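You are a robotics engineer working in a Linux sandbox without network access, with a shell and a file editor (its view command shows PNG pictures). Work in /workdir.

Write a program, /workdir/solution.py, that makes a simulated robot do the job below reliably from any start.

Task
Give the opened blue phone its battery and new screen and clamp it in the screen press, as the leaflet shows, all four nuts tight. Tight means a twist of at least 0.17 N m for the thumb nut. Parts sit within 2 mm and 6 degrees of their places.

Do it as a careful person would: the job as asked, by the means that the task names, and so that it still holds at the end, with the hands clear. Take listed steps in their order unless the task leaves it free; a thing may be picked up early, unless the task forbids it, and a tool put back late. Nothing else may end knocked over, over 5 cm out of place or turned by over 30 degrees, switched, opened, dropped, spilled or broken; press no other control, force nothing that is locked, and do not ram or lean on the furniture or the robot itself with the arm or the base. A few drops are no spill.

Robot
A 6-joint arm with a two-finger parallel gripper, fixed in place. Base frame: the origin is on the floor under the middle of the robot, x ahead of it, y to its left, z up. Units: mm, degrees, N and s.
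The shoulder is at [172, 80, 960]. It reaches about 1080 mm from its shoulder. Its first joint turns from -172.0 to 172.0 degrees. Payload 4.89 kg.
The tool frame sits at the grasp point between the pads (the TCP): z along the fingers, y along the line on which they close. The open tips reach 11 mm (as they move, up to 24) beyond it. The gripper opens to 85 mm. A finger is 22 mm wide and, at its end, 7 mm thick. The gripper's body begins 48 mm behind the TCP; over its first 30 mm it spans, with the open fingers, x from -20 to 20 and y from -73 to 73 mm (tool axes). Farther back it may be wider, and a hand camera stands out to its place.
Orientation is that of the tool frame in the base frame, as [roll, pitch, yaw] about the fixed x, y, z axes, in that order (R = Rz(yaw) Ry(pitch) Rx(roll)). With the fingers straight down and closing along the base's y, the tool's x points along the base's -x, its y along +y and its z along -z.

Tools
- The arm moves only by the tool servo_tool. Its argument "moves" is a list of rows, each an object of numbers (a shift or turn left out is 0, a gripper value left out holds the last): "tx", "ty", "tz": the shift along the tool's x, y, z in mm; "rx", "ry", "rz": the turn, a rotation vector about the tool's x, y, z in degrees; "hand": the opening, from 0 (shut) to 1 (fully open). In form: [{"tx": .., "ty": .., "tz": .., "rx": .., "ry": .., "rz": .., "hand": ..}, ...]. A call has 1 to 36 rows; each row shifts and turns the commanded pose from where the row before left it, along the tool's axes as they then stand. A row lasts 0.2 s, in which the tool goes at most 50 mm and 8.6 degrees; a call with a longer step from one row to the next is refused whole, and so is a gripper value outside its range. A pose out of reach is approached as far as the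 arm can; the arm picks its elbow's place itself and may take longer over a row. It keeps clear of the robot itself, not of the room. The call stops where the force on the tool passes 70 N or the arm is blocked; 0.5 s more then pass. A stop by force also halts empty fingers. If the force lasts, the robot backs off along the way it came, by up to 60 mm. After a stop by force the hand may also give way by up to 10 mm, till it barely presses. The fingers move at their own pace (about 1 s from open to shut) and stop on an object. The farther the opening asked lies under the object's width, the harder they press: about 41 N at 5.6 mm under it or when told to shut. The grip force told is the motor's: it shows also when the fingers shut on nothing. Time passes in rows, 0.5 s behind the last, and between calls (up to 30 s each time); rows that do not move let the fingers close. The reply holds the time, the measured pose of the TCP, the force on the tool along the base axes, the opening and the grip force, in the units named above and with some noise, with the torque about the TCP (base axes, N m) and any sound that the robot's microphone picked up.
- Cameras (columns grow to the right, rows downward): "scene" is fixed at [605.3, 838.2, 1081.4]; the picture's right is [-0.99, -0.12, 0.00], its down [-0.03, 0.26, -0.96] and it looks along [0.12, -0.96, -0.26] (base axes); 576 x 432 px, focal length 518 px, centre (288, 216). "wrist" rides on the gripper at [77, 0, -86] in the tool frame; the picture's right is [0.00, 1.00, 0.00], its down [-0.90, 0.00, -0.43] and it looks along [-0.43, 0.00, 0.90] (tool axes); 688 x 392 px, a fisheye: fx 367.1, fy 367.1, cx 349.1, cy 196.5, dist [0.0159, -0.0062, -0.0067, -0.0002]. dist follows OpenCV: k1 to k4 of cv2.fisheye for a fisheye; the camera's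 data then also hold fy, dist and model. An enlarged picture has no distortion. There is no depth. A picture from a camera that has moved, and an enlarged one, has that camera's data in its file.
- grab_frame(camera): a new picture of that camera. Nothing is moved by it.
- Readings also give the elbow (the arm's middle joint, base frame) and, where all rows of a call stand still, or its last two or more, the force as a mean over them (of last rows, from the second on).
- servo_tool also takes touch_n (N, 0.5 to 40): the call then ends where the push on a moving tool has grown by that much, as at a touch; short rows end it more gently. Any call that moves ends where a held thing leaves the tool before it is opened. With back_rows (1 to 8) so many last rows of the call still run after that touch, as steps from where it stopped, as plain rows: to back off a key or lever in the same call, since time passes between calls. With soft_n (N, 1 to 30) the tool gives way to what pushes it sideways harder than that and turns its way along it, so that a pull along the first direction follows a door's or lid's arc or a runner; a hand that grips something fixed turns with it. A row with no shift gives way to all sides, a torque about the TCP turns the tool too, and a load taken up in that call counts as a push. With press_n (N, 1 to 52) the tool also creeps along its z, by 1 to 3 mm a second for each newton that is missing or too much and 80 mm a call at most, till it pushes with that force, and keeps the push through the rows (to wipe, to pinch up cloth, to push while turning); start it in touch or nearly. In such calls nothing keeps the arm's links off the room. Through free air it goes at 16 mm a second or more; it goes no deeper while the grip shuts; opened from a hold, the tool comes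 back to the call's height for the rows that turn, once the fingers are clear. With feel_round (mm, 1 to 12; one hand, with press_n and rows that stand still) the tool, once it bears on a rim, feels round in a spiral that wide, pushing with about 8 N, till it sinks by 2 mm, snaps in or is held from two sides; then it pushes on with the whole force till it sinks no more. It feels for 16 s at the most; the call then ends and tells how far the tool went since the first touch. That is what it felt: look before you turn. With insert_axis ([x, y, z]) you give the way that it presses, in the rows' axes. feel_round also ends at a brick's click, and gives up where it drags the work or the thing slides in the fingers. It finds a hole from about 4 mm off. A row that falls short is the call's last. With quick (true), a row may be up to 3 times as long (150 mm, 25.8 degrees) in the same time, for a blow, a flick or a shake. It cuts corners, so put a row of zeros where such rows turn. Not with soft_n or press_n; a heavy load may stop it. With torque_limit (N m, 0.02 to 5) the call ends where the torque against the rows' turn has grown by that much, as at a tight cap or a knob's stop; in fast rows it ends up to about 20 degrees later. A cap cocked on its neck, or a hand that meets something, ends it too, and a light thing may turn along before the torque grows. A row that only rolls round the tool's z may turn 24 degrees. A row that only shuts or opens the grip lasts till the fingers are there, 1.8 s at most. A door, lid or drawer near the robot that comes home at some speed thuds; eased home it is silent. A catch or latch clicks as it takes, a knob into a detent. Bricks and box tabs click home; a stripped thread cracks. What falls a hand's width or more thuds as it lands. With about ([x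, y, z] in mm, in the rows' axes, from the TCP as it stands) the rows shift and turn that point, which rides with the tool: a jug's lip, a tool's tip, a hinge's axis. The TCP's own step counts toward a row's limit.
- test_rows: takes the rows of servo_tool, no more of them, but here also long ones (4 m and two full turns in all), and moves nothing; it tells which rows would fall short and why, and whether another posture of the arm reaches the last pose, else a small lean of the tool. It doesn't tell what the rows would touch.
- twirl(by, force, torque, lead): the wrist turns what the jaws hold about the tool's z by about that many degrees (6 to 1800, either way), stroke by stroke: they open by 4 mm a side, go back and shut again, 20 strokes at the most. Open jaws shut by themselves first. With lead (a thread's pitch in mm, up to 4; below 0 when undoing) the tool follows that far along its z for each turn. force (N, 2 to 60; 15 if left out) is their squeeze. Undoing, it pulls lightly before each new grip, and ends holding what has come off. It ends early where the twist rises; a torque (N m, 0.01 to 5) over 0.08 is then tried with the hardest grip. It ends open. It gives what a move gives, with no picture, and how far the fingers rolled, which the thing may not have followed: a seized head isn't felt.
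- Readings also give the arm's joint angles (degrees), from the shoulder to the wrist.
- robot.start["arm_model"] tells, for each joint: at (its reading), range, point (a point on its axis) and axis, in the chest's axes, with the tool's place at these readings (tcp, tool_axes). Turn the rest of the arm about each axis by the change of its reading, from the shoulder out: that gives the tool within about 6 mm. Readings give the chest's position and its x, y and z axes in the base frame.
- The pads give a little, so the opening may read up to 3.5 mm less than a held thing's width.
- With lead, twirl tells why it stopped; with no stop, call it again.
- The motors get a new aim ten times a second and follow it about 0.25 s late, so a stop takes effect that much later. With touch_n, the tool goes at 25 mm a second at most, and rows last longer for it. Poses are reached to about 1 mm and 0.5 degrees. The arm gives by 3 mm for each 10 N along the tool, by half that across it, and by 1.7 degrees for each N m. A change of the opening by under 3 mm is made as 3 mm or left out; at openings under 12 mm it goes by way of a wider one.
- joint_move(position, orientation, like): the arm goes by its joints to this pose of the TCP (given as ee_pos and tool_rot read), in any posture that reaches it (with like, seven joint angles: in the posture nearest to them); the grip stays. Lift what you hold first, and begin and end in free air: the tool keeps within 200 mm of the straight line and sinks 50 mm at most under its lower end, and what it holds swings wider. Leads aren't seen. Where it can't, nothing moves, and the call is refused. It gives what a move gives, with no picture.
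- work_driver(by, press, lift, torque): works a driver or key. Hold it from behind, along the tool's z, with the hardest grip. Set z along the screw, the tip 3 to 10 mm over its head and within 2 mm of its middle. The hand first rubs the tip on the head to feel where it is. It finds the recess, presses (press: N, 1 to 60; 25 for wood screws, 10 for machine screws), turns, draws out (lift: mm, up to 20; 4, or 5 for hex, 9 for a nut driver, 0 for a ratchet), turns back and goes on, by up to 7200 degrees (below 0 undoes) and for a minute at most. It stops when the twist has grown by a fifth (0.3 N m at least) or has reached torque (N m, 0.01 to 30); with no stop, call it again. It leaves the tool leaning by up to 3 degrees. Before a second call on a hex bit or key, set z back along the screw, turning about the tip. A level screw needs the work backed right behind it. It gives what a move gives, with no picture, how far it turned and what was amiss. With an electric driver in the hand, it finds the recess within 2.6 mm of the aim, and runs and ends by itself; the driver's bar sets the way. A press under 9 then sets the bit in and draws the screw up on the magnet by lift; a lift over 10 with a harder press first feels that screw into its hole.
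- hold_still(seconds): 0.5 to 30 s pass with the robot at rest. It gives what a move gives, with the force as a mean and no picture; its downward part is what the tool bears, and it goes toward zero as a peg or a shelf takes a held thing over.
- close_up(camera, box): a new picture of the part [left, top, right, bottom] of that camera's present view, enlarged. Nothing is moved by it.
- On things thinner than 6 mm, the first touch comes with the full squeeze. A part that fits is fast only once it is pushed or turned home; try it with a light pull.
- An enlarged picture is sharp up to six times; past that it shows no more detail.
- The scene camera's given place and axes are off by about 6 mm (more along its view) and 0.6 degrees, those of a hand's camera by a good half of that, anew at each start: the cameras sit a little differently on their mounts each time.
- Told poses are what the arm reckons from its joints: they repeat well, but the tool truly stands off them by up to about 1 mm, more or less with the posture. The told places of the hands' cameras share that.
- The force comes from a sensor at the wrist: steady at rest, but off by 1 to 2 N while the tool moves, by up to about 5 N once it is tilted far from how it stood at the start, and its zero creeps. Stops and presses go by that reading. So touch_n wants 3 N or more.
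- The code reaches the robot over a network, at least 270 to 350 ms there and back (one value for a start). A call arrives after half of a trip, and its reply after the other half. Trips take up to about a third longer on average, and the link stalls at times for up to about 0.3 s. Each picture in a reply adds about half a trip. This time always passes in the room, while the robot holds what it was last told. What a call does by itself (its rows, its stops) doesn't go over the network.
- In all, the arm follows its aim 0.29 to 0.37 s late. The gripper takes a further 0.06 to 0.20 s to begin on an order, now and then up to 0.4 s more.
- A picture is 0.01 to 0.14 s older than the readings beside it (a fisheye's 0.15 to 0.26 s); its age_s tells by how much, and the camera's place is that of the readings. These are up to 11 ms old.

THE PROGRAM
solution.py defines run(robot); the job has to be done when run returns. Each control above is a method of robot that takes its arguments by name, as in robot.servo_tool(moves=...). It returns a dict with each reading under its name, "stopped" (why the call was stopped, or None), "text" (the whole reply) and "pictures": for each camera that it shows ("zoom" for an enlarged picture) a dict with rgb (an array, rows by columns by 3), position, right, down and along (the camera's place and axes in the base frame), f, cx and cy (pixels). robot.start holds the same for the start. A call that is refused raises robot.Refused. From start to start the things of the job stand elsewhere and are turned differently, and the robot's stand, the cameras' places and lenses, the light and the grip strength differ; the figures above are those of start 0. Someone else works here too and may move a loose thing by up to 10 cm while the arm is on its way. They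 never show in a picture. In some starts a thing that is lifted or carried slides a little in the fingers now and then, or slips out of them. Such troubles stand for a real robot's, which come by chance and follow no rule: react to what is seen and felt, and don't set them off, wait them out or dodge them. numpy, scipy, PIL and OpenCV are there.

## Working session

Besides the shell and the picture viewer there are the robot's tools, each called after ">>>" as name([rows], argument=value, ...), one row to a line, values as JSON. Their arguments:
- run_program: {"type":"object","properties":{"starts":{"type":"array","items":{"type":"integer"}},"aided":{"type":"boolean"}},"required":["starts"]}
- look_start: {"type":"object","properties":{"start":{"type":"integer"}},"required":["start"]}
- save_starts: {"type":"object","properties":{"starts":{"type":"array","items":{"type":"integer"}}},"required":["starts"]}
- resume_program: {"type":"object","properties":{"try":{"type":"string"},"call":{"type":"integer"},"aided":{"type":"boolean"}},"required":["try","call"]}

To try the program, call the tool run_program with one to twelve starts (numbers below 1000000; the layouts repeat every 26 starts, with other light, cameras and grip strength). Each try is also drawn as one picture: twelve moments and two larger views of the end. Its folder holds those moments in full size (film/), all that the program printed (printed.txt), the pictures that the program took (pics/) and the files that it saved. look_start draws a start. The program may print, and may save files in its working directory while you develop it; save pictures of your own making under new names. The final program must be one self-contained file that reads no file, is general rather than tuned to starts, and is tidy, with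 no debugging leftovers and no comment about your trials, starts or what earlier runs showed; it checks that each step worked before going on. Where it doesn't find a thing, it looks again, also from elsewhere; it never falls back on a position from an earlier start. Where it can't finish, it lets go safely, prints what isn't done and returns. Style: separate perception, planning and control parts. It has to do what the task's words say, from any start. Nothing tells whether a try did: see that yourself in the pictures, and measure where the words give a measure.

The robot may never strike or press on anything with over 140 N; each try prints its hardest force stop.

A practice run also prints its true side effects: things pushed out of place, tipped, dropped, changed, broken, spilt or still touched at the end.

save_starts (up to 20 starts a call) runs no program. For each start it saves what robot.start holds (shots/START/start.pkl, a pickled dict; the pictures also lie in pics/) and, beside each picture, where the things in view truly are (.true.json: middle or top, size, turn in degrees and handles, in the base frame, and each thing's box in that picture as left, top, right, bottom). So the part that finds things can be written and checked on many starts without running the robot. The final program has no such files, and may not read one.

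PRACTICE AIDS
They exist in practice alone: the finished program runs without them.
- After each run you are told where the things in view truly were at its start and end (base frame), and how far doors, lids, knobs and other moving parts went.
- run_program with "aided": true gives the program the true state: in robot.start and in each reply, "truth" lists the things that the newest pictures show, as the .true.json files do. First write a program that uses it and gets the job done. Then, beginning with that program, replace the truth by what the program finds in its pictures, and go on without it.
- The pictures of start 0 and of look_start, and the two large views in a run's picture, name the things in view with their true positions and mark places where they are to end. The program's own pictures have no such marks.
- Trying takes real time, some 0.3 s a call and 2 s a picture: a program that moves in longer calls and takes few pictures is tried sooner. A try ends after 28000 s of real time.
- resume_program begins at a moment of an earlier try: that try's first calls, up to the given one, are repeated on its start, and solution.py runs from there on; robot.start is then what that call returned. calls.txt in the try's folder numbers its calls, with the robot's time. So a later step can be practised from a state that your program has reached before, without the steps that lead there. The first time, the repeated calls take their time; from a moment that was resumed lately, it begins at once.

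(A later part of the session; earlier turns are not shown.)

```bash
cd /workdir; ls runs | tail -2; cut -c1-220 $(ls -d runs/*|tail -1)/log.txt; tail -2 $(ls -d runs/*|tail -1)/calls.txt
```

```text
016_start3
017_start0
[378s] v1 see thumb nut <687.02 -125.12 756.04 r 0.0 0.0 yaw 0.00> 0.77 <0.02 -0.12 0.04 r 0.0 0.0 yaw 0.00>
[378s] plan thumb nut True (-15.000000000000002, array([0., 0., 0.])) 8 0 <845.91 -97.31 813.00 r 0.0 0.0 yaw -4.57>
[380s] v2 see thumb nut <687.25 -125.10 756.15 r 0.0 0.0 yaw 0.00> 0.73 <0.23 0.02 0.12 r 0.0 0.0 yaw 0.00>
[386s] gripped 23.6 26.5 [-0.6  0.7  0.6]
[389s] v3 see thumb nut <845.16 -97.06 831.11 r -0.0 0.1 yaw -4.20> 0.78 <-0.29 0.02 -0.04 r 0.0 0.0 yaw 0.00>
[389s] v3 see press base <817.29 -50.29 756.27 r -0.0 -0.0 yaw -94.56> 0.95 <0.41 -0.28 0.27 r 0.0 0.0 yaw 0.01>
[391s] v4 see thumb nut <845.37 -97.96 826.89 r -0.0 0.1 yaw -4.70> 0.77 <0.02 0.00 -0.02 r 0.0 0.0 yaw 0.00>
[391s] v4 see press base <817.34 -50.16 756.27 r -0.0 -0.0 yaw -94.58> 0.95 <-0.13 0.04 -0.01 r 0.0 0.0 yaw -0.03>
[411s] down True <-0.07 -0.06 -6.23 r -0.0 0.1 yaw 0.12> [-0.6  0.7  1.1] clock: 411.2
ee_pos: [845.7, -97.6, 832.7]
tool_rot: [-180.0, -0.1, 160.3]
contact_force: [-0.6, 0.7, 1.1]
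ft_torque: [-0.12, -0.1, 0.02]
grip_width: 23.6
gripper_force: 25.9
joint angles: [-16.8, 49.
[414s] stroke 162.12 None [-1.1  0.7  0.6] [-0.13, -0.14, 0.03] <845.90 -97.70 832.20 r 180.0 -2.2 yaw -1.40>
[426s] stroke 330.05 None [-0.6  1.   2.7] [-0.06, -0.11, 0.02] <845.30 -97.50 831.30 r 179.9 -2.8 yaw -1.80>
[437s] stroke 329.98 None [-0.7  0.8  2.8] [-0.06, -0.12, 0.05] <845.40 -97.40 829.60 r 179.9 -3.1 yaw -2.00>
[448s] stroke 329.98 None [-0.8  0.9  3.5] [-0.05, -0.12, 0.06] <845.40 -97.50 828.50 r -180.0 2.8 yaw -1.80>
[461s] stroke 329.98 None [-1.   0.2  3.5] [-0.08, -0.13, 0.01] <845.70 -97.50 827.30 r -179.9 3.3 yaw -2.10>
[472s] stroke 330.13 None [-0.9  0.3  0.9] [-0.07, -0.16, 0.05] <845.60 -97.40 824.90 r -180.0 2.8 yaw -1.80>
[479s] stroke 95.77 None [-1.1  0.6  2.8] [-0.08, -0.18, 0.04] <845.60 -97.40 824.70 r 179.9 -2.8 yaw -1.80>
[485s] v5 see press base <817.38 -50.21 756.13 r -0.0 -0.0 yaw -94.56> 0.96 <0.04 0.04 -0.14 r 0.0 0.0 yaw 0.02>
[485s] v5 see thumb nut <845.56 -97.65 813.67 r 0.0 0.0 yaw -4.56> 0.76 <-0.14 -0.05 0.54 r 0.0 0.0 yaw -0.00>
[485s] placed thumb nut <-0.14 -0.05 0.54 r 0.0 0.0 yaw -0.00> 0.76
[491s] v6 see thumb nut <628.66 -312.62 756.16 r 0.0 0.0 yaw 0.00> 0.8 <-0.34 0.38 0.16 r 0.0 0.0 yaw 0.00>
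[491s] plan thumb nut True (-45.00000000000002, array([0., 0., 0.])) 8 0 <789.06 -2.81 813.13 r 0.0 0.0 yaw 25.44>
[494s] v7 see thumb nut <628.77 -312.61 756.18 r 0.0 0.0 yaw 0.00> 0.76 <0.11 0.01 0.03 r 0.0 0.0 yaw 0.00>
[499s] gripped 23.6 25.8 [-1.2  0.3  0.7]
[504s] v8 see thumb nut <788.53 -2.35 836.60 r -0.0 -0.3 yaw 25.36> 0.73 <0.03 -0.09 0.12 r -0.0 -0.2 yaw 0.00>
[504s] v8 see press base <817.69 -50.04 756.10 r -0.0 -0.0 yaw -94.63> 0.92 <-0.19 0.30 -0.03 r 0.0 0.0 yaw -0.07>
[506s] v9 see thumb nut <788.66 -2.16 826.74 r 0.1 -0.4 yaw 25.36> 0.77 <0.03 -0.02 0.04 r 0.1 -0.2 yaw -0.00>
[506s] v9 see press base <817.74 -49.83 756.30 r -0.0 -0.0 yaw -94.63> 0.92 <-0.22 0.02 0.20 r 0.0 0.0 yaw -0.00>
[509s] down True <-0.23 -0.16 -6.25 r -0.0 0.1 yaw -0.03> [-1.1  0.3  0.8] clock: 509.4
ee_pos: [790.0, -2.6, 832.7]
tool_rot: [-179.7, -0.4, 160.4]
contact_force: [-1.1, 0.3, 0.8]
ft_torque: [-0.09, -0.23, 0.01]
grip_width: 23.6
gripper_force: 25.8
joint angles: [-10.7, 41.
[512s] stroke 156.09 None [-1.9  0.6  0.5] [0.06, -0.18, 0.04] <789.60 -2.40 832.30 r 179.5 7.2 yaw 4.60>
[524s] stroke 329.99 None [-1.7  0.6  3.5] [-0.08, -0.2, 0.04] <789.40 -2.50 831.20 r 179.7 6.6 yaw 4.20>
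[535s] stroke 329.97 None [-1.   0.4  1.2] [-0.06, -0.17, 0.02] <789.60 -2.40 829.50 r 179.7 6.9 yaw 4.40>
[547s] stroke 330.03 None [-0.7  0.7  1.2] [-0.07, -0.2, 0.01] <789.80 -2.20 828.20 r 179.7 6.6 yaw 4.20>
[559s] stroke 330.0 None [-0.6  0.5  0.6] [0.04, -0.15, 0.03] <789.50 -2.20 826.60 r 179.7 6.7 yaw 4.30>
[571s] stroke 330.0 None [-1.1  0.2  2.9] [-0.06, -0.15, 0.02] <789.80 -2.30 825.10 r 179.8 6.4 yaw 4.10>
[578s] stroke 101.86 None [-1.2 -0.1  2.8] [-0.07, -0.19, 0.02] <789.90 -2.30 824.60 r 179.6 7.1 yaw 4.50>
[584s] v10 see press base <817.93 -49.73 756.27 r -0.0 -0.0 yaw -94.60> 0.96 <-0.11 0.19 -0.03 r 0.0 0.0 yaw 0.03>
[584s] v10 see thumb nut <789.30 -2.42 813.67 r 0.0 0.0 yaw 25.40> 0.74 <-0.36 0.06 0.40 r 0.0 0.0 yaw -0.00>
[584s] placed thumb nut <-0.36 0.06 0.40 r 0.0 0.0 yaw -0.00> 0.74
[590s] v11 see thumb nut <749.05 -212.85 756.11 r 0.0 0.0 yaw 0.00> 0.78 <0.05 0.15 0.11 r 0.0 0.0 yaw 0.00>
[590s] plan thumb nut True (-30.00000000000003, array([0., 0., 0.])) 8 0 <853.44 -7.45 813.27 r 0.0 0.0 yaw 25.40>
[593s] v12 see thumb nut <749.05 -212.95 756.12 r 0.0 0.0 yaw 0.00> 0.77 <0.00 -0.10 0.01 r 0.0 0.0 yaw 0.00>
[599s] gripped 23.9 24.2 [-1.6  0.5  3.2]
[603s] v13 see thumb nut <852.99 -6.54 835.84 r 0.1 -0.3 yaw 25.59> 0.76 <0.05 -0.04 0.02 r -0.0 -0.1 yaw 0.00>
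[603s] v13 see press base <817.62 -50.23 756.24 r -0.0 -0.0 yaw -94.59> 0.97 <0.52 -0.27 -0.03 r 0.0 0.0 yaw 0.01>
[605s] v14 see thumb nut <852.61 -7.76 826.95 r -0.3 -0.2 yaw 25.60> 0.79 <0.01 -0.01 0.01 r -0.0 -0.0 yaw 0.00>
[605s] v14 see press base <817.75 -50.19 756.21 r -0.0 -0.0 yaw -94.57> 0.96 <-0.05 0.13 -0.03 r 0.0 0.0 yaw 0.01>
[621s] down False <-0.18 0.10 -6.14 r 0.1 -0.1 yaw -0.27> [-2.2  0.9  4.9] clock: 621.3
ee_pos: [853.9, -7.8, 833.2]
tool_rot: [-179.8, -0.1, 175.7]
contact_force: [-2.2, 0.9, 4.9]
ft_torque: [-0.14, -0.11, 0.0]
grip_width: 23.9
gripper_force: 24.3
joint angles: [-10.2, 49.8
[625s] stroke 170.68 None [-5.9  0.   5.2] [-0.11, -0.21, 0.04] <852.90 -8.10 832.70 r -179.7 -7.5 yaw 4.80>
[637s] stroke 330.01 None [-1.3  0.1  3.2] [-0.14, -0.3, 0.03] <853.70 -8.10 829.50 r -179.7 -7.4 yaw 4.70>
[649s] stroke 329.98 None [-1.4  0.6  0.3] [-0.12, -0.2, 0.03] <853.60 -7.90 827.60 r -179.7 -7.5 yaw 4.80>
[660s] stroke 329.98 None [-0.6  0.   0.5] [-0.05, -0.14, 0.03] <853.60 -8.10 826.10 r -179.7 -7.4 yaw 4.70>
[671s] stroke 329.98 None [-1.3  0.5  3.1] [-0.13, -0.22, 0.03] <853.40 -7.80 824.80 r -179.8 -7.4 yaw 4.70>
[684s] stroke 330.02 None [-1.7  0.4  0.4] [-0.12, -0.24, 0.0] <853.40 -8.00 823.10 r -179.7 -7.5 yaw 4.80>
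[691s] stroke 87.36 None [-0.8  0.9  0.2] [-0.19, -0.16, 0.06] <853.20 -7.80 822.00 r 179.7 7.8 yaw 5.00>
[696s] v15 see press base <817.79 -50.10 756.36 r -0.0 -0.0 yaw -94.57> 0.98 <-0.09 0.03 0.14 r 0.0 0.0 yaw 0.00>
[696s] v15 see thumb nut <853.14 -7.92 813.87 r 0.0 0.0 yaw 25.43> 0.75 <-0.17 -0.06 0.51 r 0.0 0.0 yaw -0.00>
[696s] placed thumb nut <-0.17 -0.06 0.51 r 0.0 0.0 yaw -0.00> 0.75
[702s] v16 see thumb nut <730.83 -284.71 756.12 r 0.0 0.0 yaw 0.00> 0.8 <-0.17 0.29 0.12 r 0.0 0.0 yaw 0.00>
[702s] plan thumb nut True (-45.00000000000002, array([0., 0., 0.])) 8 0 <782.31 -92.41 813.36 r 0.0 0.0 yaw 25.43>
[704s] v17 see thumb nut <730.91 -284.55 756.16 r 0.0 0.0 yaw 0.00> 0.76 <0.08 0.16 0.04 r 0.0 0.0 yaw 0.00>
[712s] gripped 23.2 23.7 [-1.3  0.5  0.7]
[715s] v18 see thumb nut <781.49 -92.08 836.86 r 0.0 -0.2 yaw 25.41> 0.74 <0.05 -0.06 0.10 r 0.0 0.0 yaw 0.00>
[715s] v18 see press base <817.27 -49.99 756.18 r -0.0 -0.0 yaw -94.63> 0.94 <-0.06 -0.53 -0.18 r 0.0 0.0 yaw -0.06>
[717s] v19 see thumb nut <781.63 -91.96 827.19 r 0.0 -0.2 yaw 25.42> 0.76 <0.04 -0.01 0.02 r -0.0 -0.0 yaw 0.00>
[717s] v19 see press base <817.34 -49.82 756.00 r -0.0 -0.0 yaw -94.62> 0.94 <-0.18 0.05 -0.18 r 0.0 0.0 yaw 0.01>
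[721s] down True <-0.12 0.17 -6.78 r 0.1 0.3 yaw -0.02> [-1.   0.8  1.2] clock: 721.3
ee_pos: [781.7, -91.9, 833.3]
tool_rot: [-179.9, -0.3, 160.4]
contact_force: [-1.0, 0.8, 1.2]
ft_torque: [-0.15, -0.22, 0.01]
grip_width: 23.2
gripper_force: 23.7
joint angles: [-17.9, 41
[724s] stroke 163.23 None [2.  0.9 0.2] [-0.15, -0.23, 0.01] <782.10 -92.10 832.80 r -179.9 4.2 yaw -2.70>
[735s] stroke 330.09 None [-0.9  0.4  2.9] [-0.12, -0.15, 0.03] <781.30 -92.00 831.70 r 179.8 -4.6 yaw -2.90>
[747s] stroke 330.0 None [-1.1  0.5  0.2] [-0.1, -0.19, 0.02] <781.10 -92.10 829.90 r -180.0 4.1 yaw -2.60>
[758s] stroke 330.01 None [-1.   0.2  3.9] [-0.08, -0.2, 0.04] <781.20 -92.20 829.10 r -179.8 4.9 yaw -3.10>
[770s] stroke 329.89 None [-1.2  0.1  3. ] [-0.09, -0.18, 0.01] <781.20 -92.10 827.20 r -179.9 4.7 yaw -3.00>
[781s] stroke 330.04 None [-1.7  0.7  0.8] [-0.14, -0.19, 0.04] <781.30 -92.00 825.30 r -180.0 4.1 yaw -2.60>
[788s] stroke 94.74 None [2.  1.2 0.2] [-0.16, -0.35, 0.02] <782.00 -92.20 825.00 r -179.8 3.9 yaw -2.50>
[794s] v20 see press base <817.56 -49.60 755.86 r -0.0 -0.0 yaw -94.62> 0.97 <-0.24 0.20 -0.14 r 0.0 0.0 yaw 0.00>
[794s] v20 see thumb nut <781.68 -91.83 813.33 r 0.0 0.0 yaw 25.38> 0.73 <-0.31 0.20 0.47 r 0.0 0.0 yaw 0.00>
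[794s] placed thumb nut <-0.31 0.20 0.47 r 0.0 0.0 yaw 0.00> 0.73
400 793.7 s servo_tool
401 794.0 s close_up
```

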